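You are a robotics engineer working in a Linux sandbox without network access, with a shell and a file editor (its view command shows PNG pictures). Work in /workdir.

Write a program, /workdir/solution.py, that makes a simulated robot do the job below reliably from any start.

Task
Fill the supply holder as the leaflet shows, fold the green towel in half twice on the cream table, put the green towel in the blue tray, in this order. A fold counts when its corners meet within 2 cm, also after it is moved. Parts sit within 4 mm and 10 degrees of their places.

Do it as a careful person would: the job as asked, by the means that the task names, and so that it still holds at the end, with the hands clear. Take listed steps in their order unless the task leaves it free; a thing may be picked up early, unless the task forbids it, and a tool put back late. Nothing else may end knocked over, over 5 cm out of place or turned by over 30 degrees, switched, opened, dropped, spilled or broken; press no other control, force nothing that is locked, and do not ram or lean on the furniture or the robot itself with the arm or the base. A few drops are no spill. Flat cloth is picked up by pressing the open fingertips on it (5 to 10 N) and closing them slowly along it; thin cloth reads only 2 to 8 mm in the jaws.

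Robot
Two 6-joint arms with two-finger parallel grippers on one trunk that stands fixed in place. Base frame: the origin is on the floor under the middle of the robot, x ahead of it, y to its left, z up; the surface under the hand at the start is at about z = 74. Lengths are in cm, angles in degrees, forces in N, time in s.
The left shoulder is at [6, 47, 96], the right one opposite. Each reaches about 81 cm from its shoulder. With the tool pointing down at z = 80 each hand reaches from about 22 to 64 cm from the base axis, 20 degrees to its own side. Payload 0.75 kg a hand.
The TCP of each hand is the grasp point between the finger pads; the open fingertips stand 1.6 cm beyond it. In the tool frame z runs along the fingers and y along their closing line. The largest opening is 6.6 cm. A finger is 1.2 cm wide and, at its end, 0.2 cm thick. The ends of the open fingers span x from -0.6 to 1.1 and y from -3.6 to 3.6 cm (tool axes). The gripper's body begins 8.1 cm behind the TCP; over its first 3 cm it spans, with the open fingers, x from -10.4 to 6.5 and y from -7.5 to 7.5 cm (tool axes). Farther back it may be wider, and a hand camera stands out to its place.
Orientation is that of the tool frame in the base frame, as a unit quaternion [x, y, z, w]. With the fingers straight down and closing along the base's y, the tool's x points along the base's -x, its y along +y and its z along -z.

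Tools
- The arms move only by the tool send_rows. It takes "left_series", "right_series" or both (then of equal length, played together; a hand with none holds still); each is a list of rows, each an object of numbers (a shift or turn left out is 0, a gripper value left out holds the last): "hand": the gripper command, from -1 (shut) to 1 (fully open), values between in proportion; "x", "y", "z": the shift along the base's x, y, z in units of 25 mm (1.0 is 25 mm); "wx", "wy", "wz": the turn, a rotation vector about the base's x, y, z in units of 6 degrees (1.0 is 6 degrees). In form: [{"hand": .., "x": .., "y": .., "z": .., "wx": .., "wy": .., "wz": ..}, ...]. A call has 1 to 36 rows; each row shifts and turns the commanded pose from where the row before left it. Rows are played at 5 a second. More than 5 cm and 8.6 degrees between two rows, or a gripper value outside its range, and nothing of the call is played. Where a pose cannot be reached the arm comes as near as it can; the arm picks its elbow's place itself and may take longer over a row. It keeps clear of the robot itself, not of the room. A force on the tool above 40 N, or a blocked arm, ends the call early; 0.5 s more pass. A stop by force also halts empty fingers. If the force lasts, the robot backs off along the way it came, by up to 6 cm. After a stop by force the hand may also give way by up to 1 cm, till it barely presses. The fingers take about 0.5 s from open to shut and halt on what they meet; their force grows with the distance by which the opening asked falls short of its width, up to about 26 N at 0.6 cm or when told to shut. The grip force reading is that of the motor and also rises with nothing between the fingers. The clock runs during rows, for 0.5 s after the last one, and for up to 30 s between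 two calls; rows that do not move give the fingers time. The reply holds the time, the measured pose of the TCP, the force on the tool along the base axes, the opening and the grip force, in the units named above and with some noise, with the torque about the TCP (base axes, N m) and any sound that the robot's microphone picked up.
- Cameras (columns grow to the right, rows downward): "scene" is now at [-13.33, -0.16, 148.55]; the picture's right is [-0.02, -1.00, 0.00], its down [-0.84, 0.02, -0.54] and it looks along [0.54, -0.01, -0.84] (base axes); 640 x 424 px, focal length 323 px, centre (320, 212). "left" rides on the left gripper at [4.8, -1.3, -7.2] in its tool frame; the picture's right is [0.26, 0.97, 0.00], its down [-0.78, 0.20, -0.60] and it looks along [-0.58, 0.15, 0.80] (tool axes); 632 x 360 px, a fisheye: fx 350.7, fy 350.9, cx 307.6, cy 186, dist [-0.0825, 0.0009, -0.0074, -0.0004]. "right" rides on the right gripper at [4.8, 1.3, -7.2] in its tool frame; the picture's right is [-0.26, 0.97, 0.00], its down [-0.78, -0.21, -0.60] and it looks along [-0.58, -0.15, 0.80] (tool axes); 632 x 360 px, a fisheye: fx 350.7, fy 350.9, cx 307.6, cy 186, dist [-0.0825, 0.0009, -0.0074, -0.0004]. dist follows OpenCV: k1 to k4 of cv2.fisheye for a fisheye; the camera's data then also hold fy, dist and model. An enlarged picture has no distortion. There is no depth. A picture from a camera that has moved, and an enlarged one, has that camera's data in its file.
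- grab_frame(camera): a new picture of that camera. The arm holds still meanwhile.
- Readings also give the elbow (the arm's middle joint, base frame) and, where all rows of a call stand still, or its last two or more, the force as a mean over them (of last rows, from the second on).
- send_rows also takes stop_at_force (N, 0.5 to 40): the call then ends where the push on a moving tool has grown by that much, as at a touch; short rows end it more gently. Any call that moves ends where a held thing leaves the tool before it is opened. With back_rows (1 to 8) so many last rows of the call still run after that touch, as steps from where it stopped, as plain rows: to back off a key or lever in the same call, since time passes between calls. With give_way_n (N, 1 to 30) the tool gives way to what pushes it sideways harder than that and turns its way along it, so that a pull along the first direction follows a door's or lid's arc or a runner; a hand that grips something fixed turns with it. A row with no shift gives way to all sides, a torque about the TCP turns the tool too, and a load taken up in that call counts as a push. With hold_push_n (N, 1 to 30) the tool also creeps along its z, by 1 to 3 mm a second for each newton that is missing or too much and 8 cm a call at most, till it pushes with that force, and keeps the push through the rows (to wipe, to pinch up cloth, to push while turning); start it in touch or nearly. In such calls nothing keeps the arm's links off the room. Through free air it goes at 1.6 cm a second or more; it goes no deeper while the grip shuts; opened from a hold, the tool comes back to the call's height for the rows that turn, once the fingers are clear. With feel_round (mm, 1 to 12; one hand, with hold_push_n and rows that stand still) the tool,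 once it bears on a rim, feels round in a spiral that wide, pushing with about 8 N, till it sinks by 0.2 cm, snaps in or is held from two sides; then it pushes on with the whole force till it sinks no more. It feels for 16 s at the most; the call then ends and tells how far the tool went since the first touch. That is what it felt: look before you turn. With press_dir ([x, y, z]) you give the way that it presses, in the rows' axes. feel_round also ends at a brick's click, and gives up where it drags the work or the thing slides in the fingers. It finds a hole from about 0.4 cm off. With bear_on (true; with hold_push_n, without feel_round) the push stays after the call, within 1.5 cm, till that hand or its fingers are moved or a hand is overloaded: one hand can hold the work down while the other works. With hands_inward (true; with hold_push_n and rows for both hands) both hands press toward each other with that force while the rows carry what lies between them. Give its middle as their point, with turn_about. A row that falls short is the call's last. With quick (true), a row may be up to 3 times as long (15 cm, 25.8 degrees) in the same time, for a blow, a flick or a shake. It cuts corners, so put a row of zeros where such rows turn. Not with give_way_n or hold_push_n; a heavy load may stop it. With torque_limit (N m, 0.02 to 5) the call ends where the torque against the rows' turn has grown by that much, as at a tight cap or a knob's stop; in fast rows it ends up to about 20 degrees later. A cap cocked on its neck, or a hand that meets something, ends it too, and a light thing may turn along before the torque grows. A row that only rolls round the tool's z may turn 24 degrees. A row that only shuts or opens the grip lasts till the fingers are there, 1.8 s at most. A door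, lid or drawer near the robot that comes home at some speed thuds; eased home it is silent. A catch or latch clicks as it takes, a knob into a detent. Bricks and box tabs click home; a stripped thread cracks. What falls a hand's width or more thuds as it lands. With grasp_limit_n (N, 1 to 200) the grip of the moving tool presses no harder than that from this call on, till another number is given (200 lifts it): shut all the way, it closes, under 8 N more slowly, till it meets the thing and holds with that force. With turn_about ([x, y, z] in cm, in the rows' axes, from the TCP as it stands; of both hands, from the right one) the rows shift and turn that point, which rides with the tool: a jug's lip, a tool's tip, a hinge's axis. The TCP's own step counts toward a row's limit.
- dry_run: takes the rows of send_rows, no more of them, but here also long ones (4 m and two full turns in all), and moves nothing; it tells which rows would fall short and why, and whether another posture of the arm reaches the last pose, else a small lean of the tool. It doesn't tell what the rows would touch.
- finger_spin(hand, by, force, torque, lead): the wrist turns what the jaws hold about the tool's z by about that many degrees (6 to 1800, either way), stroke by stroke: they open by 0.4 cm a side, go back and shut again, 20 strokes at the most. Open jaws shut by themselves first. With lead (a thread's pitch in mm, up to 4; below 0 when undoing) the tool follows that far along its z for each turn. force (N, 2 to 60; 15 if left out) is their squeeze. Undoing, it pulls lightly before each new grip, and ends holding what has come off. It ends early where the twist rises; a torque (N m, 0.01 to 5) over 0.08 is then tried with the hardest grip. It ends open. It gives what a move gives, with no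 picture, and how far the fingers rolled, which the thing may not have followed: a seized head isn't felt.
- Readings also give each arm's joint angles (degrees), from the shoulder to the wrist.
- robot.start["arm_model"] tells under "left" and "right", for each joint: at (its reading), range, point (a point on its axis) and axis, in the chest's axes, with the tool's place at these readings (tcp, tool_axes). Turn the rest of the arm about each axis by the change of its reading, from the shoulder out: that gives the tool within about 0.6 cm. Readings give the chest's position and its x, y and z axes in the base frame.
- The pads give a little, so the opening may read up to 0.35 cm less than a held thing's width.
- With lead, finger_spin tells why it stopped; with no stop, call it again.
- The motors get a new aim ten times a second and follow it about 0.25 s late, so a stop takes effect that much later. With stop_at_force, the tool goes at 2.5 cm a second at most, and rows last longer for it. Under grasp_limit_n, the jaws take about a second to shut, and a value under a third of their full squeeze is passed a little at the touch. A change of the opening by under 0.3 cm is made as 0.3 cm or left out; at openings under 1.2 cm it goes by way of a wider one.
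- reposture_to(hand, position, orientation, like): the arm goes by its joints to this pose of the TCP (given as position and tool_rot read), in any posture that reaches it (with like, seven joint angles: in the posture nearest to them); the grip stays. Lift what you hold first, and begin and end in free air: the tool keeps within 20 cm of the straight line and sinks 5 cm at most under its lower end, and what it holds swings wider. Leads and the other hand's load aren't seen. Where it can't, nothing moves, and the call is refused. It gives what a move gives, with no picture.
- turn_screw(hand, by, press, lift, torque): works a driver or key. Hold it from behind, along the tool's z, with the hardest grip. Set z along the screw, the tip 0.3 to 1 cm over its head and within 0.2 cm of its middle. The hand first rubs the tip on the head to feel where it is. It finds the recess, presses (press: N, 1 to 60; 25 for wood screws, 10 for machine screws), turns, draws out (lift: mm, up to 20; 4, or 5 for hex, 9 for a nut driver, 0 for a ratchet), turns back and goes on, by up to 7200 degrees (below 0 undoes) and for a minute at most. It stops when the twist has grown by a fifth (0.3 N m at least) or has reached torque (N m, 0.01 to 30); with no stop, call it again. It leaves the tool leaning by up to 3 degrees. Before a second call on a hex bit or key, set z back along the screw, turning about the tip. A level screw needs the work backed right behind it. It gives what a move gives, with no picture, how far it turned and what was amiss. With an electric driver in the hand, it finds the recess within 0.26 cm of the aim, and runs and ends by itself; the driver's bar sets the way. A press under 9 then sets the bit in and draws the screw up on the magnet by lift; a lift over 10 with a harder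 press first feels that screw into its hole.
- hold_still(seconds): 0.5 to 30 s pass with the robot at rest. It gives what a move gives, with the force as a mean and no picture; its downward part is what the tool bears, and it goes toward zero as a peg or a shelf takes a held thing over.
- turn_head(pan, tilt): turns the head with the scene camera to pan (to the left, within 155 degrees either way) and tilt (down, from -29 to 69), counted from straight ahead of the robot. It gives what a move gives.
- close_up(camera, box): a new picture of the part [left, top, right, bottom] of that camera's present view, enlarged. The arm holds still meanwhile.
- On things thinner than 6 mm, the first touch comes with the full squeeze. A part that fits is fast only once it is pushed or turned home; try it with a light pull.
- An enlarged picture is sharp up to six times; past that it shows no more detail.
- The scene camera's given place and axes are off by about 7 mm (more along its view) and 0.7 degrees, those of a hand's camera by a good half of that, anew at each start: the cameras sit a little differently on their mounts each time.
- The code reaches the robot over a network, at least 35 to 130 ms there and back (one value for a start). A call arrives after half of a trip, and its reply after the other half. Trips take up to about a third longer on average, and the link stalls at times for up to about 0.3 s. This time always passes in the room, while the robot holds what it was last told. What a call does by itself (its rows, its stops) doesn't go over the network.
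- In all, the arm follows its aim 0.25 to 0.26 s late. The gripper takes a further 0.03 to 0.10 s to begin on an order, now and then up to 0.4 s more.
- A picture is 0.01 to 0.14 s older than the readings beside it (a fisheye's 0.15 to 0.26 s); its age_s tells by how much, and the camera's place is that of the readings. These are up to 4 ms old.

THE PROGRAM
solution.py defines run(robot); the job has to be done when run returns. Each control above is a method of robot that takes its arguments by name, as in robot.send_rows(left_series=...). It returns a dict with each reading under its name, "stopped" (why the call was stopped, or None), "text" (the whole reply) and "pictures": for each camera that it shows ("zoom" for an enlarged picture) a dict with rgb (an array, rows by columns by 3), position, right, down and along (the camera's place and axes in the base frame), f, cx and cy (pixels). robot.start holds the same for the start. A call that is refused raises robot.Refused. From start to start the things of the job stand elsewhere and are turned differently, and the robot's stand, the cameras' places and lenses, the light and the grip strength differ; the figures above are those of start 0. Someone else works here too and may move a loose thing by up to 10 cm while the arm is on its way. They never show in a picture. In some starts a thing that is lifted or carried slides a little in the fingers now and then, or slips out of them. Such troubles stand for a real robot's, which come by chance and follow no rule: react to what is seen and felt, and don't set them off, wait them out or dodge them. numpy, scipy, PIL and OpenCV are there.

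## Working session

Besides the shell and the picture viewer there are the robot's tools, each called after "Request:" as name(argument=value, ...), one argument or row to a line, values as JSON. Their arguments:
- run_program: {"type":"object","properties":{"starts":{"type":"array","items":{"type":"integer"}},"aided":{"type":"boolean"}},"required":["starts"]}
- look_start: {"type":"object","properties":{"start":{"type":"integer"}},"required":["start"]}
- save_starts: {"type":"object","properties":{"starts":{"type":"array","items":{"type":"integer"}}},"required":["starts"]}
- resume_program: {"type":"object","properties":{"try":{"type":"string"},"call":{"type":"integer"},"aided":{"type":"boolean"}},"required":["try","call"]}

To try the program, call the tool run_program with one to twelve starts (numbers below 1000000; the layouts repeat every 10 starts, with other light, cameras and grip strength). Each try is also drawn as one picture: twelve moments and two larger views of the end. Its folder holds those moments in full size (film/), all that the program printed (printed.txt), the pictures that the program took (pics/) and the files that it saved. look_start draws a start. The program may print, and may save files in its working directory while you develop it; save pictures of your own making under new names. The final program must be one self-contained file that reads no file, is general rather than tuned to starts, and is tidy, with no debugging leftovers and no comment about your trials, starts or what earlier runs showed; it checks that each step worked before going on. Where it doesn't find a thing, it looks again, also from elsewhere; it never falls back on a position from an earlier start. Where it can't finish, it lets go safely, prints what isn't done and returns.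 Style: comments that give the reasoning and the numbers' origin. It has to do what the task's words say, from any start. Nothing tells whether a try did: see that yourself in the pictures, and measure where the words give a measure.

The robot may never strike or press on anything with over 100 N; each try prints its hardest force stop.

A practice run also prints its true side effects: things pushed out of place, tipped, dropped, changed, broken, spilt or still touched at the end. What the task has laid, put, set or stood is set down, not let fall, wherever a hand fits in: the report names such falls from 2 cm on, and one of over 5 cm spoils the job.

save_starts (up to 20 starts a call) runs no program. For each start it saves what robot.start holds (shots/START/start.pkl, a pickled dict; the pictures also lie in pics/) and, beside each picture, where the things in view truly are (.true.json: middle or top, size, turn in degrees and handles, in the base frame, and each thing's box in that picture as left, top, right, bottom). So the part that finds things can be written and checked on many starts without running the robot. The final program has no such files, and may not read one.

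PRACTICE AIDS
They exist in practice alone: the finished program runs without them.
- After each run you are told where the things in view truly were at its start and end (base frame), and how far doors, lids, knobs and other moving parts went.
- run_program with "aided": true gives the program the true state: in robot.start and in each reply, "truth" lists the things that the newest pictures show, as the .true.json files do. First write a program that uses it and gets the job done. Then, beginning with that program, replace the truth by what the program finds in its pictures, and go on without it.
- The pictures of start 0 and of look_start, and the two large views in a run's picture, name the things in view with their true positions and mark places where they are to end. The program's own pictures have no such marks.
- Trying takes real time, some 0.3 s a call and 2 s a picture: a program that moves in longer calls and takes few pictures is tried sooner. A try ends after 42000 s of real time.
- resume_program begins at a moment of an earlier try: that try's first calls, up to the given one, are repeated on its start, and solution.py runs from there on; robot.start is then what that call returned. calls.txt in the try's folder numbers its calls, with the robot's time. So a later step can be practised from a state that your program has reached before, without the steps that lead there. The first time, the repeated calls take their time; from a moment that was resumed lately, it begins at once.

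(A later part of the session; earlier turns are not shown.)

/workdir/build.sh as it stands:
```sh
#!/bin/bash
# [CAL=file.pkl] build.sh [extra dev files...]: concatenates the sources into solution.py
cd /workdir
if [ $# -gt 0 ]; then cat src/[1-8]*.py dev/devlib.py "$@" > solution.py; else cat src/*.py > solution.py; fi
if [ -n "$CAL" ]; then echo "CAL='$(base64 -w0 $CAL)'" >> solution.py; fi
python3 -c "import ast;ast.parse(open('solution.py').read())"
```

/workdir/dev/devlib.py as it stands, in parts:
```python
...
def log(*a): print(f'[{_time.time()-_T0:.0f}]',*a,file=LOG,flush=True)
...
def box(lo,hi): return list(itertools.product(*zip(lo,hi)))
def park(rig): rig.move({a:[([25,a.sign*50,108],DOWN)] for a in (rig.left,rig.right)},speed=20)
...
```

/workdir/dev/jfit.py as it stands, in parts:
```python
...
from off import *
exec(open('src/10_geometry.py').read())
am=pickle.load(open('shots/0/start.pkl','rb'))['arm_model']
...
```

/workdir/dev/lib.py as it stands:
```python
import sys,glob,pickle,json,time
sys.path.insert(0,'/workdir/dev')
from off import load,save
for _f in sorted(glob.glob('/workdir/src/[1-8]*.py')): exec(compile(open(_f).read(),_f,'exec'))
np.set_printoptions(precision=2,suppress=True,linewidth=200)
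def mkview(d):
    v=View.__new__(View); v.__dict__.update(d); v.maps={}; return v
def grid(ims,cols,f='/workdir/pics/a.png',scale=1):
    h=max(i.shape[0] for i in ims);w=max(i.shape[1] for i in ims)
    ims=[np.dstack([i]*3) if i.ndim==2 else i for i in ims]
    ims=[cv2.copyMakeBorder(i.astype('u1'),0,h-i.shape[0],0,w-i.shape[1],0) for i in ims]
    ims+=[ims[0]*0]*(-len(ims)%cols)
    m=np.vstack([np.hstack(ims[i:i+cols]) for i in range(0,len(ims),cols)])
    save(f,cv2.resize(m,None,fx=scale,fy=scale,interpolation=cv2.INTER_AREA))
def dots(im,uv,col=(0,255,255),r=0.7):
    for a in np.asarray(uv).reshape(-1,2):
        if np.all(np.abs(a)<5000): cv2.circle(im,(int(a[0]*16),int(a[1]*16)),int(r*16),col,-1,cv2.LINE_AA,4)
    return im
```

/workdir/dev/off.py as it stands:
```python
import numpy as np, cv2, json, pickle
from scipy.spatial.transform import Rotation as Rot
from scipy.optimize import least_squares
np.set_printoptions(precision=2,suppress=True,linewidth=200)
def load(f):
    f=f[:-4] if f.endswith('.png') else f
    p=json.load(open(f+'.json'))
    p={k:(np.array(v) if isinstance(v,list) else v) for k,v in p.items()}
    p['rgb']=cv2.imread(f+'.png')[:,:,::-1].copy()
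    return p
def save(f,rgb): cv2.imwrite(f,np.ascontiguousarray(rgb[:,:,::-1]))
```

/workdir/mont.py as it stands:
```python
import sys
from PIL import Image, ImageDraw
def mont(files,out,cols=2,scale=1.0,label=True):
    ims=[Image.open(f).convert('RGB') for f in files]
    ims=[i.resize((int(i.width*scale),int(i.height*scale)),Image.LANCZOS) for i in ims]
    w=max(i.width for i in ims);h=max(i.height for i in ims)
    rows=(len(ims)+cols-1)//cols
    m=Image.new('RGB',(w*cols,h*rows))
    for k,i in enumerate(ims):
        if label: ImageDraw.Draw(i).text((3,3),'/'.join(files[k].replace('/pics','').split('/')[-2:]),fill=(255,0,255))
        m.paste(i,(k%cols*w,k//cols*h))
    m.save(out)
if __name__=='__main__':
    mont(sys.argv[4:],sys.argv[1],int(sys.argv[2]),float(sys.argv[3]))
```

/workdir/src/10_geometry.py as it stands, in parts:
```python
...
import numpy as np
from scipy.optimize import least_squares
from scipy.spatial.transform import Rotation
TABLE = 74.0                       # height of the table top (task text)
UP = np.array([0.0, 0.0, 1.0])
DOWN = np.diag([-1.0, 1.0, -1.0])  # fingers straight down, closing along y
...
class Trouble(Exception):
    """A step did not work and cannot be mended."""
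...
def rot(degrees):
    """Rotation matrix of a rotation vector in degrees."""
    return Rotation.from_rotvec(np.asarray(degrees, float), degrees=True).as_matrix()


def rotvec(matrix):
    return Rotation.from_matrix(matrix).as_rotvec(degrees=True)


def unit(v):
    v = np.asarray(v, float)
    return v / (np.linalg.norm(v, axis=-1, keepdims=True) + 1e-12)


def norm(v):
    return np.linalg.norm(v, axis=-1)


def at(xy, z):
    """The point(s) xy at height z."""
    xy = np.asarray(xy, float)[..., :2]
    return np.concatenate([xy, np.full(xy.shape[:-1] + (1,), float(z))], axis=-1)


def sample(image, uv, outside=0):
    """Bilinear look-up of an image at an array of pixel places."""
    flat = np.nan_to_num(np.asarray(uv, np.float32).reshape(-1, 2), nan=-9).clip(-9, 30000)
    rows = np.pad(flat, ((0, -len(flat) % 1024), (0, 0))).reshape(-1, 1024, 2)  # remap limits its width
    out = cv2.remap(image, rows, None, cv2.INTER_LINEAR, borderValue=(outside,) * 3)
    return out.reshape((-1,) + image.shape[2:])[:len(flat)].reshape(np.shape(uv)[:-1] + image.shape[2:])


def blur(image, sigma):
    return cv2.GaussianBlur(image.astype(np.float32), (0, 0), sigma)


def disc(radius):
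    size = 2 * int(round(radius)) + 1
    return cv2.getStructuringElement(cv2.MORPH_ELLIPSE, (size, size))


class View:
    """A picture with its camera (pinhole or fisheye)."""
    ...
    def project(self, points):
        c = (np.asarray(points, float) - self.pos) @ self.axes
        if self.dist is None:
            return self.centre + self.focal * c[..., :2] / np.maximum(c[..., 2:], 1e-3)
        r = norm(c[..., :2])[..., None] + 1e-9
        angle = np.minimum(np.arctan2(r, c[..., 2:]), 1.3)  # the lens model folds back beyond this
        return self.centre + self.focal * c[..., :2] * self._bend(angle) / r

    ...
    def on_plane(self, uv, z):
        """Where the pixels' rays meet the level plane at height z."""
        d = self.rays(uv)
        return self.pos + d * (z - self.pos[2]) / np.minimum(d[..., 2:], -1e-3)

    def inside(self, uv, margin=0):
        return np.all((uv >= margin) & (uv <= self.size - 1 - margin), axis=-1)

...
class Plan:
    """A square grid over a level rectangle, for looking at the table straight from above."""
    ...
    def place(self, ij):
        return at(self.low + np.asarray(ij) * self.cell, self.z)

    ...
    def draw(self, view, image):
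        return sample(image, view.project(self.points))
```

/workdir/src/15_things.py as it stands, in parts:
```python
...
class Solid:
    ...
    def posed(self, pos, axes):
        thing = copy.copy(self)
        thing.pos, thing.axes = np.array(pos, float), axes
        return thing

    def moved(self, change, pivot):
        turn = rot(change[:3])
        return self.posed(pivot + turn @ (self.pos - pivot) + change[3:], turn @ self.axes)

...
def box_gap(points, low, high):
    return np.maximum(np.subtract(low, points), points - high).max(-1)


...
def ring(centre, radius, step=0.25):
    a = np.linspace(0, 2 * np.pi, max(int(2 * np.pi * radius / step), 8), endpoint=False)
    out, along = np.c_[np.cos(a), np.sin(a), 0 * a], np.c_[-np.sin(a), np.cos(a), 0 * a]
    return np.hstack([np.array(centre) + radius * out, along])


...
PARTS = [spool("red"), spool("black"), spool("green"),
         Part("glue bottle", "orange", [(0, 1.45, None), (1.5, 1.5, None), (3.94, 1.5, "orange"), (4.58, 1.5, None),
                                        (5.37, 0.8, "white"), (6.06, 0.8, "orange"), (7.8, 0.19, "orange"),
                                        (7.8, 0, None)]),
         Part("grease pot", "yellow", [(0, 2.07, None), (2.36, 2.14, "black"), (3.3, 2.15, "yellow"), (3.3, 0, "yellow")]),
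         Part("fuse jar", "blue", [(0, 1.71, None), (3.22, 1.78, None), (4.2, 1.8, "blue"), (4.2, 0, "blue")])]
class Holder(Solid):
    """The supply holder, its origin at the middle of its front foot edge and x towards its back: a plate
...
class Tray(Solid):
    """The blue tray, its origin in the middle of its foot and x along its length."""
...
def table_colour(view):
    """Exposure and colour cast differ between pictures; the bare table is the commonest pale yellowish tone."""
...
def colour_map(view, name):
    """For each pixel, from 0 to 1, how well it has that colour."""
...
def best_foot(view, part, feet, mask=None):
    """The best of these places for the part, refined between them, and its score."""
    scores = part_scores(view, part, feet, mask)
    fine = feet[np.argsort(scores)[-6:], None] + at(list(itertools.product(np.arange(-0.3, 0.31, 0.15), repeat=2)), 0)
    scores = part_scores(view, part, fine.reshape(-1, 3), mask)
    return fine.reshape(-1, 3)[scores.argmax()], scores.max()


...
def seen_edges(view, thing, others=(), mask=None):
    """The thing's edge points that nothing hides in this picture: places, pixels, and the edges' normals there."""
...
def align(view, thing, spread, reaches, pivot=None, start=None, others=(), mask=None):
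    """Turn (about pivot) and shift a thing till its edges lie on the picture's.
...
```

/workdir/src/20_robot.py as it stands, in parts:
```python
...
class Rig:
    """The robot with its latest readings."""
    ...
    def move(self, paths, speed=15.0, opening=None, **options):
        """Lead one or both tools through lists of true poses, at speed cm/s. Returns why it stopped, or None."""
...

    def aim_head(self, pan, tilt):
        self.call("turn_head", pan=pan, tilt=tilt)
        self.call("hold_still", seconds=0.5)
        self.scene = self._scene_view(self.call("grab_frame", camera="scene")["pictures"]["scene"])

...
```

View /workdir/pics/a.png

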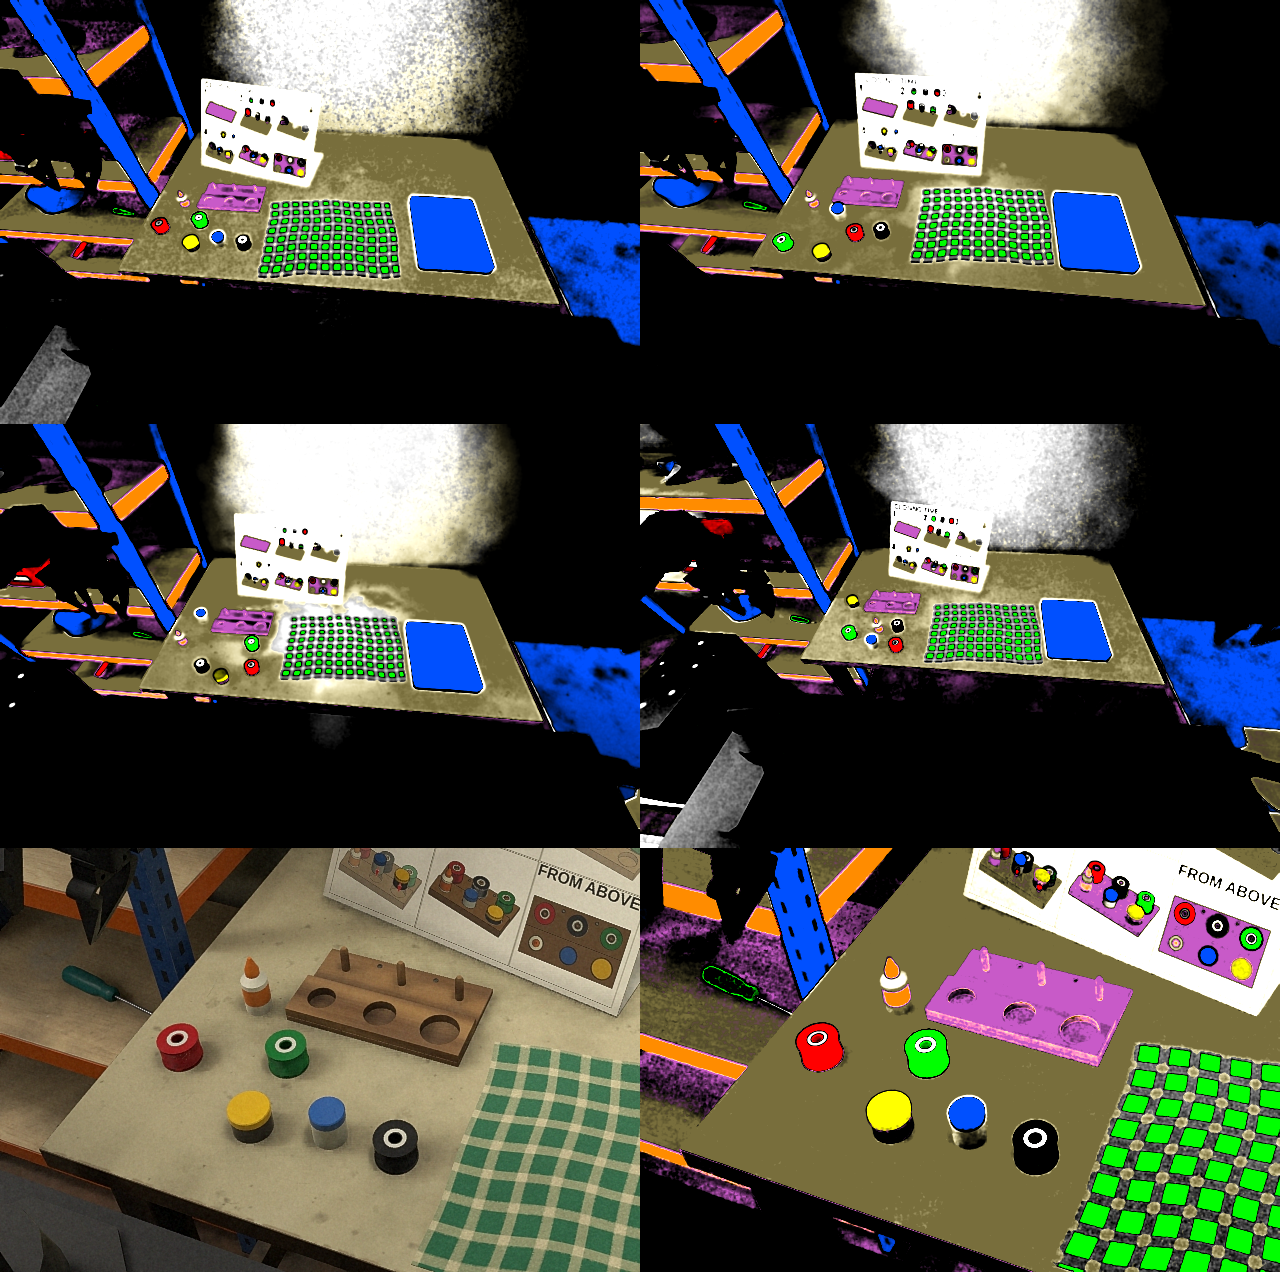

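```bash
cd /workdir; cat >> src/15_things.py <<'E'


def rough_shift(view, thing, span, others=(), mask=None):
    """The level shift, up to span cm, that lays most of the thing's edges on steps in the picture."""
    points, _, normals = seen_edges(view, thing, others, mask)
    shifts = at(list(itertools.product(np.arange(-span, span + 0.01, 0.2), repeat=2)), 0)
    uv, image = view.project(points + shifts[:, None]), blur(view.rgb, 1.5)
    steps = np.minimum(norm(sample(image, uv + 2 * normals) - sample(image, uv - 2 * normals)), 25)
    steps = np.where(view.inside(uv, 4) & (True if mask is None else sample(mask, uv) == 0), steps, 8)
    return np.r_[0, 0, 0, shifts[steps.sum(1).argmax()]]


def blobs(mask, close=0, least=1):
    """Outer contours of a mask's patches, the largest first."""
    mask = cv2.morphologyEx(mask.astype(np.uint8), cv2.MORPH_CLOSE, disc(close))
    contours = cv2.findContours(mask, cv2.RETR_EXTERNAL, cv2.CHAIN_APPROX_NONE)[0]
    return sorted((c[:, 0] for c in contours if cv2.contourArea(c) >= least), key=lambda c: -cv2.contourArea(c))


def filled(contour, shape):
    return cv2.fillPoly(np.zeros(shape[:2], np.uint8), [np.round(contour).astype(np.int32)], 1)
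E
cat > src/40_survey.py <<'E'

# ---------------------------------------------------------------- finding the things

WORK_AREA = ([15, -65], [100, 65])                # the table top as far as the arms reach, and some more
HEAD_VIEWS = [(5, 50), (20, 46), (-10, 54)]       # pan and tilt; the first shows all of WORK_AREA


class Leaflet(Solid):
    """The leaflet as an obstacle: a sheet on its foot line, leaning back by at least 15 degrees."""

    def __init__(self, left, right):
        back = np.cross(unit(left - right), UP)
        super().__init__((left + right) / 2, np.column_stack([back, unit(left - right), UP]) @ rot([0, 15, 0]))
        self.half = norm(left - right) / 2

    def gap(self, points):
        return box_gap(points, [0, -self.half, -5], [20, self.half, 29])


def block(low, high):
    """The eight corners of a box."""
    return np.array(list(itertools.product(*zip(low, high))), float)


def rectangles(view, colour, z, size):
    """Patches of a colour that might be a level rectangle of this size (long, short), the likeliest first:
    the middle of each, and axes with x along its long side."""
    plan, found = Plan(*WORK_AREA, 0.3, z), []
    for contour in blobs(plan.draw(view, colour_map(view, colour)) > 0.4, close=2, least=0.4 * np.prod(size) / 0.09):
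        middle, sides, angle = cv2.minAreaRect(contour)
        misfit = norm(np.log(np.sort(sides)[::-1] * plan.cell / size)) + 1 - cv2.contourArea(contour) / np.prod(sides)
        yaw = angle + (90 if sides[1] > sides[0] else 0)
        found.append((misfit, at(plan.place(middle), TABLE), rot([0, 0, (yaw + 90) % 180 - 90])))
    return [f[1:] for f in sorted(found, key=lambda f: f[0]) if f[0] < 1.0]


def fit_on_table(view, thing, others=()):
    """The thing slid and turned on the table to where the picture shows it, and the share of its edges found."""
    start = rough_shift(view, thing, 1.6, others)
    change, share = align(view, thing, [0, 0, 6, 2, 2, 0], (12, 8, 5, 3, 2), start=start, others=others)
    return thing.moved(change, thing.pos), share


def find_holder(rig):
    size = [Holder.WIDTH, Holder.DEPTH]
    for middle, _ in rectangles(rig.scene, "wood", TABLE + 1, size)[:3]:
        view = rig.zoom(middle + block([-11, -15, 0], [11, 15, 4]))
        for middle, axes in rectangles(view, "wood", TABLE + 1, size)[:1]:
            ways = [axes @ rot([0, 0, turn]) for turn in (90, -90)]
            holder, share = max((fit_on_table(view, Holder(middle - way[:, 0] * size[1] / 2, way)) for way in ways),
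                                key=lambda fit: fit[1])
            if share > 0.5:
                return holder
    return None


def find_tray(rig):
    for middle, _ in rectangles(rig.scene, "blue", TABLE + 2, 2 * Tray.HALF + 1)[:2]:
        view = rig.zoom(middle + block([-19, -16, 0], [19, 16, 4]))
        for middle, axes in rectangles(view, "blue", TABLE + 2, 2 * Tray.HALF + 1)[:1]:
            tray, share = fit_on_table(view, Tray(middle, axes))
            if share > 0.4:
                return tray
    return None


def find_table_edge(rig):
    """x of the table's near edge in front of the robot, or of as much of it as the robot's stand lets be seen."""
    plan = Plan([15, -22], [60, 22], 0.25, TABLE)
    top = sum(plan.draw(rig.scene, colour_map(rig.scene, c)) for c in ("cream", "white", "green")) > 0.5
    top = cv2.morphologyEx(top.astype(np.uint8), cv2.MORPH_OPEN, disc(2))
    return plan.low[0] + plan.cell * np.median(top.argmax(1))


def read_panel(view, contour):
    """If the patch is the leaflet's drawing of the filled holder from above: which part is at which seat."""
    hull = cv2.convexHull(contour)
    corners = cv2.approxPolyDP(hull, 0.04 * cv2.arcLength(hull, True), True)[:, 0].astype(np.float32)
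    if len(corners) != 4 or cv2.contourArea(contour) < 0.85 * cv2.contourArea(hull):
        return None
    corners = corners[[np.argmax(corners @ way) for way in ([-1, 1], [1, 1], [1, -1], [-1, -1])]]
    half, depth = Holder.WIDTH / 2, Holder.DEPTH   # the drawing has the pockets at the bottom, the pegs at the top
    to_picture = cv2.getPerspectiveTransform(np.float32([[0, half], [0, -half], [depth, -half], [depth, half]]), corners)
    seats = Holder.PEGS + Holder.POCKETS
    match = np.zeros((len(PARTS), len(seats)))
    for (i, part), (j, seat) in itertools.product(enumerate(PARTS), enumerate(seats)):
        on_peg = j < len(Holder.PEGS)
        if on_peg == part.name.endswith("spool") and (on_peg or part.radius < seat[2]):
            circle = ring([*seat[:2], 0], 0.3 if part.top_radius < 1 else 0.72 * part.radius)[:, :2]
            uv = cv2.perspectiveTransform(circle[None].astype(np.float32), to_picture)[0]
            shade = sample(colour_map(view, part.colour), uv)
            if part.colour == "orange":   # the bottle's white shoulder is larger than its cap, and not like wood
                uv = cv2.perspectiveTransform(ring([*seat[:2], 0], 1.15)[None, :, :2].astype(np.float32), to_picture)[0]
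                shade = np.minimum(sample(colour_map(view, "white") + colour_map(view, "cream"), uv), 1)
            match[i, j] = shade.mean()
    chosen = linear_sum_assignment(-match)
    if np.sort(match[chosen])[1] < 0.4 or match[chosen].min() == 0:   # five clear ones also settle the sixth
        return None
    return {PARTS[i].name: seats[j] for i, j in zip(*chosen)}


def find_leaflet(rig):
    """The seat of each part as the leaflet shows it, and the leaflet itself; None if it cannot be read."""
    def drawings(view, least):
        for contour in blobs(colour_map(view, "wood") > 0.3, close=1, least=least):
            around = filled(cv2.convexHull(contour), view.rgb.shape)
            size = np.sqrt(around.sum())
            around = cv2.dilate(around, disc(0.15 * size + 1)) > cv2.dilate(around, disc(0.05 * size))
            if colour_map(view, "white")[around].mean() > 0.45:
                yield contour

    found = list(drawings(rig.scene, 25))
    if not found:
        return None
    view = rig.zoom(rig.scene.on_plane(np.vstack(found), TABLE), margin=14)
    for contour in drawings(view, 1500):
        seats = read_panel(view, contour)
        if seats:
            sheet = next(c for c in blobs(colour_map(view, "white") > 0.5, close=3)
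                         if cv2.pointPolygonTest(c, contour.mean(0), False) > 0)
            ground = view.on_plane(sheet, TABLE)
            hull = ground[cv2.convexHull(ground[:, :2].astype(np.float32), returnPoints=False)[:, 0]]
            sides = list(zip(hull, np.roll(hull, -1, axis=0)))   # anticlockwise: the near ones run from left to right
            return seats, Leaflet(*max(sides, key=lambda side: side[0][1] - side[1][1]))
    return None


def look_for(rig, finder, what):
    """Run a finder on the scene picture; failing that, clear the view and try again with the head turned."""
    found = finder(rig)
    for head in HEAD_VIEWS if found is None else ():
        rig.park()
        rig.aim_head(*head)
        found = finder(rig)
        if found is not None:
            if head != HEAD_VIEWS[0]:
                rig.aim_head(*HEAD_VIEWS[0])
            break
    if found is None:
        raise Trouble(f"cannot find {what}")
    return found


def locate(view, part, feet, others=(), mask=None, lift=0.0):
    """The part standing at the best of these places, or None. lift is how far its height may be off."""
    part = part.posed(part.pos, np.eye(3))
    foot, score = best_foot(view, part, feet, mask)
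    if score < 0.55:
        return None
    part = part.posed(foot, np.eye(3))
    pixels = view.focal[0] / norm(foot - view.pos)   # per cm
    reaches = [max(k * pixels, 2) for k in (0.4, 0.25, 0.15, 0.08, 0.05)]
    change, share = align(view, part, [0, 0, 0, 0.5, 0.5, lift], reaches, others=others, mask=mask)
    return part.moved(change, foot) if share > 0.35 else None


def area(middle, half, z, cell=0.5):
    """A list of places on a level grid round middle."""
    return Plan(middle[:2] - half, middle[:2] + half + cell, cell, z).points.reshape(-1, 3)
E
python3 - <<'E'
s=open('src/10_geometry.py').read()
s=s.replace("import least_squares","import least_squares, linear_sum_assignment")
open('src/10_geometry.py','w').write(s)
s=open('src/20_robot.py').read()
s=s.replace('''    def aim_head(self''','''    def park(self):
        """Both hands up and to the sides, where they hide nothing from the scene camera."""
        self.move({arm: [([25, arm.sign * 50, 108], DOWN)] for arm in (self.left, self.right)}, speed=20)

    def aim_head(self''')
open('src/20_robot.py','w').write(s)
E
cat > dev/exp17.py <<'E'
def run(robot):
    rig=Rig(robot); rig.park(); rig.aim_head(*HEAD_VIEWS[0])
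    h=find_holder(rig); t=find_tray(rig); l=find_leaflet(rig); e=find_table_edge(rig)
    log('holder',h and (h.pos,rotvec(h.axes)[2].round(1)),'tray',t and (t.pos,rotvec(t.axes)[2].round(1)),'edge',e)
    log(l and ([(k,v[:2]) for k,v in l[0].items()],l[1].pos,rotvec(l[1].axes)[2].round(),l[1].half.round()))
E
./build.sh dev/exp17.py
cat > dev/t_survey.py <<'E'
exec(open('/workdir/dev/lib.py').read())
class R:
    def zoom(self,p,margin=0): return self.z
for s in range(100,112):
    r=R(); r.scene=View(load(f'runs/023_start{s}/pics/005_scene')); r.z=View(load(f'runs/023_start{s}/pics/006_zoom'))
    h=find_holder(r); l=find_leaflet(r)
    print(s,h and (h.pos,rotvec(h.axes)[2].round(1)),find_table_edge(r),[(m,rotvec(a)[2].round()) for m,a in rectangles(r.scene,'blue',76,2*Tray.HALF+1)],l and (list(l[0].values()),l[1].pos))
E
python3 dev/t_survey.py | sed 's/np.float64//g;s/array//g'
```

```text
100 (([48.58, 36.42, 74.  ]), (0.2)) 24.75 [(([ 45.3 , -33.35,  74.  ]), (0.0))] None
101 (([50.24, 37.65, 74.  ]), (-0.3)) 25.75 [(([ 46.05, -32.15,  74.  ]), (0.0))] ([(9.46, 7.28, 0.5), (9.46, 0, 0.5), (9.46, -7.28, 0.5), (3.09, 7.28, 1.64), (3.09, -7.28, 2.24), (3.09, 0, 1.89)], ([56.71, 38.69, 74.  ]))
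102 None 30.5 [(([ 50.55, -32.15,  74.  ]), (0.0))] ([(9.46, 7.28, 0.5), (9.46, 0, 0.5), (9.46, -7.28, 0.5), (3.09, 7.28, 1.64), (3.09, -7.28, 2.24), (3.09, 0, 1.89)], ([68.54, 24.82, 74.  ]))
103 (([50.47, 36.9 , 74.  ]), (-0.4)) 26.0 [(([ 46.35, -33.2 ,  74.  ]), (0.0))] None
104 (([48.97, 35.32, 74.  ]), (-0.0)) 25.25 [(([ 45.45, -33.95,  74.  ]), (0.0))] None
105 (([48.13, 36.29, 74.  ]), (0.3)) 25.0 [(([ 45.5 , -32.12,  74.  ]), (1.0))] None
106 (([42.3 , 36.15, 74.  ]), (0.1)) 20.25 [(([ 38.7 , -33.05,  74.  ]), (0.0))] None
107 (([60.01, 35.1 , 74.  ]), (0.5)) 36.25 [(([ 57.15, -34.85,  74.  ]), (0.0))] None
108 (([48.9 , 35.54, 74.  ]), (-0.1)) 25.25 [(([ 45.6 , -33.95,  74.  ]), (0.0))] None
109 (([50.55, 35.71, 74.  ]), (0.2)) 26.5 [(([ 47.25, -34.1 ,  74.  ]), (0.0))] None
110 (([49.96, 35.12, 74.  ]), (0.2)) 26.25 [(([ 46.8 , -34.55,  74.  ]), (0.0))] None
111 (([50.41, 36.72, 74.  ]), (-1.1)) 25.0 [(([ 45.21, -34.01,  74.  ]), (-1.0))] ([(9.46, 7.28, 0.5), (9.46, 0, 0.5), (9.46, -7.28, 0.5), (3.09, 7.28, 1.64), (3.09, -7.28, 2.24), (3.09, 0, 1.89)], ([68.51, 33.62, 74.  ]))
```

Request:
run_program(
  starts=[112,113,114,115,116,117,101,102],
  aided=true,
)

```text
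start 112: the program ran to its end; ended at 7 s after 7 calls; force stops 0; side effects: none; picture: runs/025_start112/film.png
truly, at the start (base frame, cm): green wire spool middle [55.9, 51.4, 75.5], turned 69.0 degrees; red wire spool middle [49.5, 28.3, 75.5], turned -66.0 degrees; black wire spool middle [38.4, 42.5, 75.5], turned -151.0 degrees; glue bottle middle [38.4, 33.8, 77.9], turned 65.0 degrees; blue fuse jar middle [33.7, 53.8, 76.1], turned 80.0 degrees; yellow grease pot middle [43.2, 53.1, 75.6], turned -28.0 degrees; green towel middle [51.9, 0.5, 74.1], its own corners [[34.6, 18.9, 74.1], [40.8, -20.8, 74.1], [68.3, -17.5, 74.1], [62.1, 22.1, 74.1]], 100% lying open; cream table top [65.0, 1.5, 74.0], turned -90.0 degrees; towel tray top [50.0, -33.0, 74.4], turned -90.0 degrees; blue tray middle [50.0, -33.0, 75.7], turned -90.0 degrees
truly, at the end (base frame, cm): green wire spool middle [55.9, 51.4, 75.5], turned 69.0 degrees; red wire spool middle [49.5, 28.3, 75.5], turned -66.0 degrees; black wire spool middle [38.4, 42.5, 75.5], turned -151.0 degrees; glue bottle middle [38.4, 33.8, 77.9], turned 65.0 degrees; blue fuse jar middle [33.7, 53.8, 76.1], turned 80.0 degrees; yellow grease pot middle [43.2, 53.1, 75.6], turned -28.0 degrees; green towel middle [51.9, 0.5, 74.1], its own corners [[34.6, 18.9, 74.1], [40.8, -20.8, 74.1], [68.3, -17.5, 74.1], [62.1, 22.1, 74.1]], 100% lying open; cream table top [65.0, 1.5, 74.0], turned -90.0 degrees; towel tray top [50.0, -33.0, 74.4], turned -90.0 degrees

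start 113: the program ran to its end; ended at 7 s after 7 calls; force stops 0; side effects: none; picture: runs/025_start113/film.png
truly, at the start (base frame, cm): green wire spool middle [32.6, 54.3, 75.5], turned -175.0 degrees; red wire spool middle [37.7, 35.2, 75.5], turned -91.0 degrees; black wire spool middle [39.2, 27.8, 75.5], turned 89.0 degrees; glue bottle middle [47.2, 51.1, 77.9], turned -42.0 degrees; blue fuse jar middle [44.4, 42.1, 76.1], turned -132.0 degrees; yellow grease pot middle [30.3, 42.2, 75.6], turned -99.0 degrees; green towel middle [46.2, -1.3, 74.1], its own corners [[30.3, 18.3, 74.1], [33.5, -21.7, 74.1], [61.2, -20.5, 74.1], [58.0, 19.5, 74.1]], 100% lying open; cream table top [60.0, 1.5, 74.0], turned -90.0 degrees; towel tray top [45.0, -33.0, 74.4], turned -90.0 degrees; blue tray middle [45.0, -33.0, 75.7], turned -90.0 degrees
truly, at the end (base frame, cm): green wire spool middle [32.6, 54.3, 75.5], turned -175.0 degrees; red wire spool middle [37.7, 35.2, 75.5], turned -91.0 degrees; black wire spool middle [39.2, 27.8, 75.5], turned 89.0 degrees; glue bottle middle [47.2, 51.1, 77.9], turned -42.0 degrees; blue fuse jar middle [44.4, 42.1, 76.1], turned -132.0 degrees; yellow grease pot middle [30.3, 42.2, 75.6], turned -99.0 degrees; green towel middle [46.2, -1.3, 74.1], its own corners [[30.3, 18.3, 74.1], [33.5, -21.7, 74.1], [61.2, -20.5, 74.1], [58.0, 19.5, 74.1]], 100% lying open; cream table top [60.0, 1.5, 74.0], turned -90.0 degrees; towel tray top [45.0, -33.0, 74.4], turned -90.0 degrees; blue tray middle [45.0, -33.0, 75.7], turned -90.0 degrees

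start 114: the program ran to its end; ended at 6 s after 7 calls; force stops 0; side effects: none; picture: runs/025_start114/film.png
truly, at the start (base frame, cm): green wire spool middle [44.1, 29.9, 75.5], turned 84.0 degrees; red wire spool middle [34.8, 27.6, 75.5], turned 148.0 degrees; black wire spool middle [34.0, 43.8, 75.5], turned 72.0 degrees; glue bottle middle [42.9, 53.7, 77.9], turned -149.0 degrees; blue fuse jar middle [55.1, 51.4, 76.1], turned 86.0 degrees; yellow grease pot middle [30.4, 36.1, 75.6], turned 148.0 degrees; green towel middle [47.6, -1.1, 74.1], its own corners [[31.8, 18.6, 74.1], [34.8, -21.4, 74.1], [62.5, -20.4, 74.1], [59.5, 19.6, 74.1]], 100% lying open; cream table top [60.0, 1.5, 74.0], turned -90.0 degrees; towel tray top [45.0, -33.0, 74.4], turned -90.0 degrees; blue tray middle [45.0, -33.0, 75.7], turned -90.0 degrees; leaflet middle [78.1, 20.8, 87.3], turned -93.0 degrees
truly, at the end (base frame, cm): green wire spool middle [44.1, 29.9, 75.5], turned 84.0 degrees; red wire spool middle [34.8, 27.6, 75.5], turned 148.0 degrees; black wire spool middle [34.0, 43.8, 75.5], turned 72.0 degrees; glue bottle middle [42.9, 53.7, 77.9], turned -149.0 degrees; blue fuse jar middle [55.1, 51.4, 76.1], turned 86.0 degrees; yellow grease pot middle [30.4, 36.1, 75.6], turned 148.0 degrees; green towel middle [47.6, -1.1, 74.1], its own corners [[31.8, 18.6, 74.1], [34.8, -21.4, 74.1], [62.5, -20.4, 74.1], [59.5, 19.6, 74.1]], 100% lying open; cream table top [60.0, 1.5, 74.0], turned -90.0 degrees; towel tray top [45.0, -33.0, 74.4], turned -90.0 degrees; blue tray middle [45.0, -33.0, 75.7], turned -90.0 degrees

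start 115: the program ran to its end; ended at 6 s after 7 calls; force stops 0; side effects: none; picture: runs/025_start115/film.png
truly, at the start (base frame, cm): green wire spool middle [48.8, 53.8, 75.5], turned -96.0 degrees; red wire spool middle [43.6, 30.4, 75.5], turned 112.0 degrees; black wire spool middle [36.6, 29.2, 75.5], turned -179.0 degrees; glue bottle middle [39.0, 47.2, 77.9], turned -130.0 degrees; blue fuse jar middle [27.7, 30.0, 76.1], turned -71.0 degrees; yellow grease pot middle [38.2, 39.0, 75.6], turned 31.0 degrees; green towel middle [50.7, 0.0, 74.1], its own corners [[35.8, 20.4, 74.1], [37.0, -19.7, 74.1], [64.7, -19.9, 74.1], [63.5, 20.2, 74.1]], 100% lying open; cream table top [60.0, 1.5, 74.0], turned -90.0 degrees; towel tray top [45.0, -33.0, 74.4], turned -90.0 degrees; blue tray middle [45.0, -33.0, 75.7], turned -90.0 degrees; leaflet middle [80.8, 35.4, 87.3], turned -95.0 degrees
truly, at the end (base frame, cm): green wire spool middle [48.8, 53.8, 75.5], turned -96.0 degrees; red wire spool middle [43.6, 30.4, 75.5], turned 112.0 degrees; black wire spool middle [36.6, 29.2, 75.5], turned -179.0 degrees; glue bottle middle [39.0, 47.2, 77.9], turned -130.0 degrees; blue fuse jar middle [27.7, 30.0, 76.1], turned -71.0 degrees; yellow grease pot middle [38.2, 39.0, 75.6], turned 31.0 degrees; green towel middle [50.7, 0.0, 74.1], its own corners [[35.8, 20.4, 74.1], [37.0, -19.7, 74.1], [64.7, -19.9, 74.1], [63.5, 20.2, 74.1]], 100% lying open; cream table top [60.0, 1.5, 74.0], turned -90.0 degrees; towel tray top [45.0, -33.0, 74.4], turned -90.0 degrees; blue tray middle [45.0, -33.0, 75.7], turned -90.0 degrees

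start 116: the program ran to its end; ended at 6 s after 6 calls; force stops 0; side effects: none; picture: runs/025_start116/film.png
truly, at the start (base frame, cm): green wire spool middle [37.5, 50.0, 75.5], turned 9.0 degrees; red wire spool middle [33.7, 41.1, 75.5], turned 110.0 degrees; black wire spool middle [39.0, 30.3, 75.5], turned -22.0 degrees; glue bottle middle [30.3, 33.9, 77.9], turned 122.0 degrees; blue fuse jar middle [26.6, 51.8, 76.1], turned -160.0 degrees; yellow grease pot middle [26.1, 41.6, 75.6], turned 119.0 degrees; green towel middle [43.9, 1.6, 74.1], its own corners [[30.1, 22.7, 74.1], [29.3, -17.4, 74.1], [57.0, -19.0, 74.1], [57.8, 21.1, 74.1]], 100% lying open; cream table top [55.0, 1.5, 74.0], turned -90.0 degrees; towel tray top [40.0, -33.0, 74.4], turned -90.0 degrees; leaflet middle [71.9, 22.1, 87.3], turned -93.0 degrees; blue tray middle [40.0, -33.0, 75.7], turned -90.0 degrees
truly, at the end (base frame, cm): green wire spool middle [37.5, 50.0, 75.5], turned 9.0 degrees; red wire spool middle [33.7, 41.1, 75.5], turned 110.0 degrees; black wire spool middle [39.0, 30.3, 75.5], turned -22.0 degrees; glue bottle middle [30.3, 33.9, 77.9], turned 122.0 degrees; blue fuse jar middle [26.6, 51.8, 76.1], turned -160.0 degrees; yellow grease pot middle [26.1, 41.6, 75.6], turned 119.0 degrees; green towel middle [43.9, 1.6, 74.1], its own corners [[30.1, 22.7, 74.1], [29.3, -17.4, 74.1], [57.0, -19.0, 74.1], [57.8, 21.1, 74.1]], 100% lying open; cream table top [55.0, 1.5, 74.0], turned -90.0 degrees; towel tray top [40.0, -33.0, 74.4], turned -90.0 degrees; blue tray middle [40.0, -33.0, 75.7], turned -90.0 degrees

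start 117: the program ran to its end; ended at 6 s after 7 calls; force stops 0; side effects: none; picture: runs/025_start117/film.png
truly, at the start (base frame, cm): green wire spool middle [46.6, 47.4, 75.5], turned 171.0 degrees; red wire spool middle [42.5, 29.0, 75.5], turned -100.0 degrees; black wire spool middle [51.5, 30.7, 75.5], turned -166.0 degrees; glue bottle middle [49.1, 37.0, 77.9], turned -175.0 degrees; blue fuse jar middle [42.7, 37.4, 76.1], turned 32.0 degrees; yellow grease pot middle [62.8, 51.9, 75.6], turned 32.0 degrees; green towel middle [52.9, -1.1, 74.1], its own corners [[37.3, 18.7, 74.1], [40.0, -21.3, 74.1], [67.6, -20.5, 74.1], [65.0, 19.5, 74.1]], 100% lying open; cream table top [70.0, 1.5, 74.0], turned -90.0 degrees; towel tray top [55.0, -33.0, 74.4], turned -90.0 degrees; blue tray middle [55.0, -33.0, 75.7], turned -90.0 degrees
truly, at the end (base frame, cm): green wire spool middle [46.6, 47.4, 75.5], turned 171.0 degrees; red wire spool middle [42.5, 29.0, 75.5], turned -100.0 degrees; black wire spool middle [51.5, 30.7, 75.5], turned -166.0 degrees; glue bottle middle [49.1, 37.0, 77.9], turned -175.0 degrees; blue fuse jar middle [42.7, 37.4, 76.1], turned 32.0 degrees; yellow grease pot middle [62.8, 51.9, 75.6], turned 32.0 degrees; green towel middle [52.9, -1.1, 74.1], its own corners [[37.3, 18.7, 74.1], [40.0, -21.3, 74.1], [67.6, -20.5, 74.1], [65.0, 19.5, 74.1]], 100% lying open; cream table top [70.0, 1.5, 74.0], turned -90.0 degrees; towel tray top [55.0, -33.0, 74.4], turned -90.0 degrees

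start 101: the program ran to its end; ended at 6 s after 7 calls; force stops 0; side effects: none; picture: runs/025_start101/film.png
truly, at the start (base frame, cm): green wire spool middle [42.2, 47.9, 75.5], turned -106.0 degrees; red wire spool middle [43.5, 39.5, 75.5], turned 169.0 degrees; black wire spool middle [41.1, 29.8, 75.5], turned 156.0 degrees; glue bottle middle [32.7, 34.9, 77.9], turned -107.0 degrees; blue fuse jar middle [29.2, 43.0, 76.1], turned 176.0 degrees; yellow grease pot middle [32.2, 53.2, 75.6], turned 138.0 degrees; green towel middle [50.4, 0.6, 74.1], its own corners [[35.0, 20.6, 74.1], [37.2, -19.4, 74.1], [64.9, -19.0, 74.1], [62.7, 21.1, 74.1]], 100% lying open; cream table top [60.0, 1.5, 74.0], turned -90.0 degrees; towel tray top [45.0, -33.0, 74.4], turned -90.0 degrees; leaflet middle [76.0, 32.2, 87.3], turned -95.0 degrees; blue tray middle [45.0, -33.0, 75.7], turned -90.0 degrees
truly, at the end (base frame, cm): green wire spool middle [42.2, 47.9, 75.5], turned -106.0 degrees; red wire spool middle [43.5, 39.5, 75.5], turned 169.0 degrees; black wire spool middle [41.1, 29.8, 75.5], turned 156.0 degrees; glue bottle middle [32.7, 34.9, 77.9], turned -107.0 degrees; blue fuse jar middle [29.2, 43.0, 76.1], turned 176.0 degrees; yellow grease pot middle [32.2, 53.2, 75.6], turned 138.0 degrees; green towel middle [50.4, 0.6, 74.1], its own corners [[35.0, 20.6, 74.1], [37.2, -19.4, 74.1], [64.9, -19.0, 74.1], [62.7, 21.1, 74.1]], 100% lying open; cream table top [60.0, 1.5, 74.0], turned -90.0 degrees; towel tray top [45.0, -33.0, 74.4], turned -90.0 degrees; blue tray middle [45.0, -33.0, 75.7], turned -90.0 degrees

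start 102: the program ran to its end; ended at 6 s after 7 calls; force stops 0; side effects: none; picture: runs/025_start102/film.png
truly, at the start (base frame, cm): green wire spool middle [55.9, 51.4, 75.5], turned 69.0 degrees; red wire spool middle [49.5, 28.3, 75.5], turned -66.0 degrees; black wire spool middle [38.4, 42.5, 75.5], turned -151.0 degrees; glue bottle middle [38.4, 33.8, 77.9], turned 65.0 degrees; blue fuse jar middle [33.7, 53.8, 76.1], turned 80.0 degrees; yellow grease pot middle [43.2, 53.1, 75.6], turned -28.0 degrees; green towel middle [51.9, 0.5, 74.1], its own corners [[34.6, 18.9, 74.1], [40.8, -20.8, 74.1], [68.3, -17.5, 74.1], [62.1, 22.1, 74.1]], 100% lying open; cream table top [65.0, 1.5, 74.0], turned -90.0 degrees; towel tray top [50.0, -33.0, 74.4], turned -90.0 degrees; blue tray middle [50.0, -33.0, 75.7], turned -90.0 degrees
truly, at the end (base frame, cm): green wire spool middle [55.9, 51.4, 75.5], turned 69.0 degrees; red wire spool middle [49.5, 28.3, 75.5], turned -66.0 degrees; black wire spool middle [38.4, 42.5, 75.5], turned -151.0 degrees; glue bottle middle [38.4, 33.8, 77.9], turned 65.0 degrees; blue fuse jar middle [33.7, 53.8, 76.1], turned 80.0 degrees; yellow grease pot middle [43.2, 53.1, 75.6], turned -28.0 degrees; green towel middle [51.9, 0.5, 74.1], its own corners [[34.6, 18.9, 74.1], [40.8, -20.8, 74.1], [68.3, -17.5, 74.1], [62.1, 22.1, 74.1]], 100% lying open; cream table top [65.0, 1.5, 74.0], turned -90.0 degrees; towel tray top [50.0, -33.0, 74.4], turned -90.0 degrees
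```

```bash
cd /workdir; for r in runs/025_*; do echo $r; cat $r/log.txt | sed 's/np.float64//g;s/array//g' | cut -c1-260; done; python3 mont.py pics/a.png 3 0.8 $(for r in runs/025_*; do ls $r/pics/*zoom.png | tail -1; done | head -6)
```

```text
runs/025_start101
[24] holder (([50.19, 37.62, 74.  ]), (-0.4)) tray (([ 45.51, -32.29,  74.  ]), (-0.1)) edge 25.75
[24] None
runs/025_start102
[20] holder None tray (([ 50.37, -32.27,  74.  ]), (0.3)) edge 30.5
[20] None
runs/025_start112
[24] holder (([53.72, 36.49, 74.  ]), (-0.1)) tray (([ 49.57, -33.05,  74.  ]), (-0.0)) edge 29.75
[24] ([('red spool', (9.46, 7.28)), ('black spool', (9.46, 0)), ('green spool', (9.46, -7.28)), ('glue bottle', (3.09, 7.28)), ('grease pot', (3.09, -7.28)), ('fuse jar', (3.09, 0))], ([71.47, 36.17, 74.  ]), (-13.0), (16.0))
runs/025_start113
[23] holder (([50.48, 36.84, 74.  ]), (0.2)) tray (([ 46.47, -33.05,  74.  ]), (0.1)) edge 26.5
[23] ([('red spool', (9.46, 7.28)), ('black spool', (9.46, 0)), ('green spool', (9.46, -7.28)), ('glue bottle', (3.09, 7.28)), ('grease pot', (3.09, -7.28)), ('fuse jar', (3.09, 0))], ([68.4 , 19.42, 74.  ]), (-0.0), (8.0))
runs/025_start114
[21] holder None tray (([ 44.08, -32.49,  74.  ]), (-0.1)) edge 24.75
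[21] None
runs/025_start115
[24] holder (([48.31, 36.29, 74.  ]), (0.4)) tray (([ 44.72, -34.03,  74.  ]), (0.3)) edge 24.25
[24] None
runs/025_start116
[23] holder None tray (([ 40.25, -32.96,  74.  ]), (0.2)) edge 15.0
[23] ([('red spool', (9.46, 7.28)), ('black spool', (9.46, 0)), ('green spool', (9.46, -7.28)), ('glue bottle', (3.09, 7.28)), ('grease pot', (3.09, -7.28)), ('fuse jar', (3.09, 0))], ([62.74, 18.55, 74.  ]), (-3.0), (15.0))
runs/025_start117
[22] holder None tray (([ 53.86, -31.72,  74.  ]), (0.2)) edge 34.25
[22] None
```

View /workdir/pics/a.png

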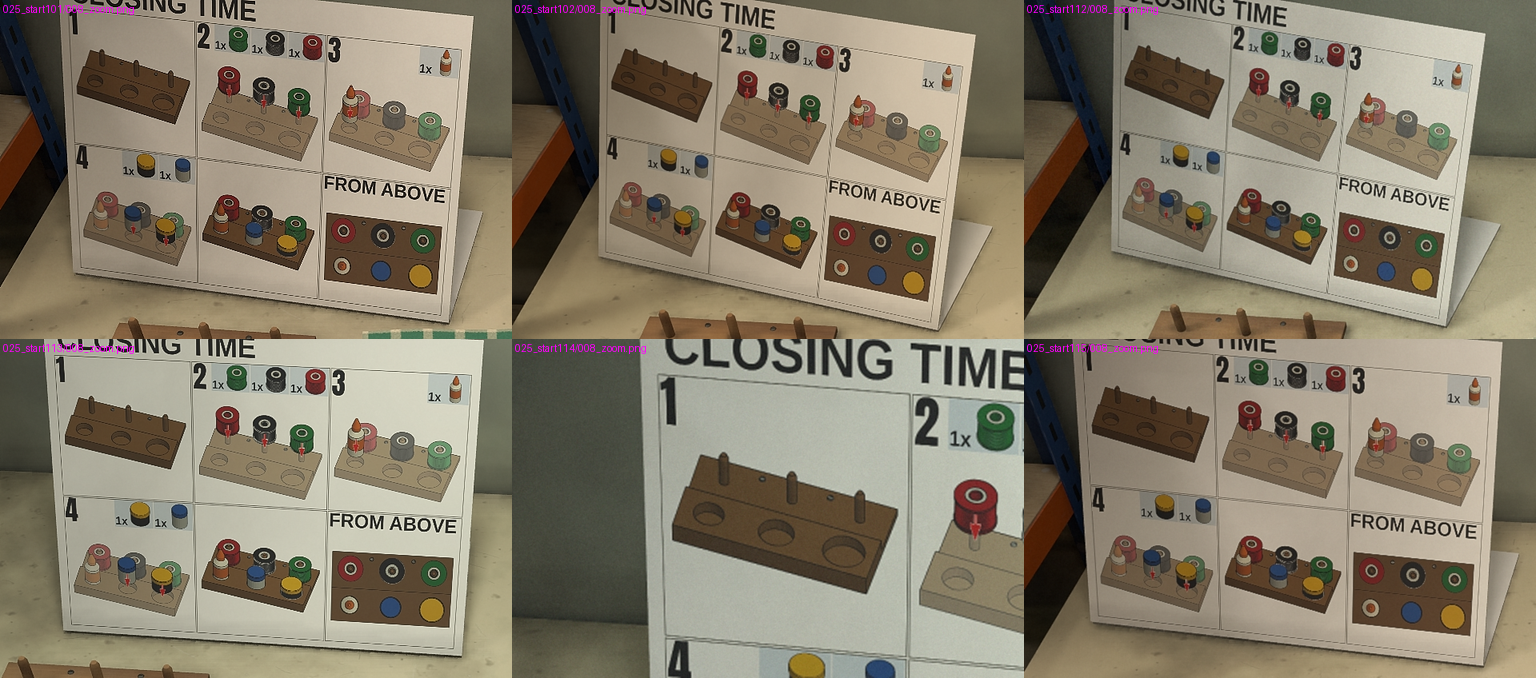

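```bash
cd /workdir; cat >> dev/lib.py <<'E'
CC=dict(cream=(120,110,60),white=(255,255,255),wood=(200,90,200),green=(0,255,0),blue=(0,80,255),red=(255,0,0),yellow=(255,255,0),orange=(255,140,0))
def classes(v): return sum(colour_map(v,k)[...,None]*np.array(c) for k,c in CC.items()).clip(0,255)
E
python3 - <<'E'
exec(open('/workdir/dev/lib.py').read())
ims=[]
for s in (102,114,116,117):
    v=View(load(f'runs/025_start{s}/pics/005_scene')); z=View(load(f'runs/025_start{s}/pics/006_zoom'))
    print(s,table_colour(v),table_colour(z),rectangles(v,'wood',75,[21,12.24]),rectangles(z,'wood',75,[21,12.24]))
    ims+=[v.rgb,classes(v),z.rgb,classes(z)]
grid(ims,4,scale=0.65)
E
```

```text
102 [185. 164. 129.] [172. 154. 117.] [(array([59.4, 36.1, 74. ]), array([[ 0.,  1.,  0.],
       [-1.,  0., -0.],
       [-0.,  0.,  1.]]))] [(array([59.4, 35.8, 74. ]), array([[ 0.,  1.,  0.],
       [-1.,  0., -0.],
       [-0.,  0.,  1.]]))]
114 [203. 196. 162.] [161. 159. 129.] [(array([54.48, 36.5 , 74.  ]), array([[ 0.02, -1.  ,  0.  ],
       [ 1.  ,  0.02,  0.  ],
       [ 0.  ,  0.  ,  1.  ]]))] [(array([54.6 , 36.25, 74.  ]), array([[ 0.,  1.,  0.],
       [-1.,  0., -0.],
       [-0.,  0.,  1.]]))]
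116 [189. 180. 150.] [181. 171. 138.] [] []
117 [183. 172. 142.] [173. 159. 126.] [(array([63.6 , 37.15, 74.  ]), array([[ 0.,  1.,  0.],
       [-1.,  0., -0.],
       [-0.,  0.,  1.]]))] [(array([63.75, 36.85, 74.  ]), array([[ 0.,  1.,  0.],
       [-1.,  0., -0.],
       [-0.,  0.,  1.]]))]
```

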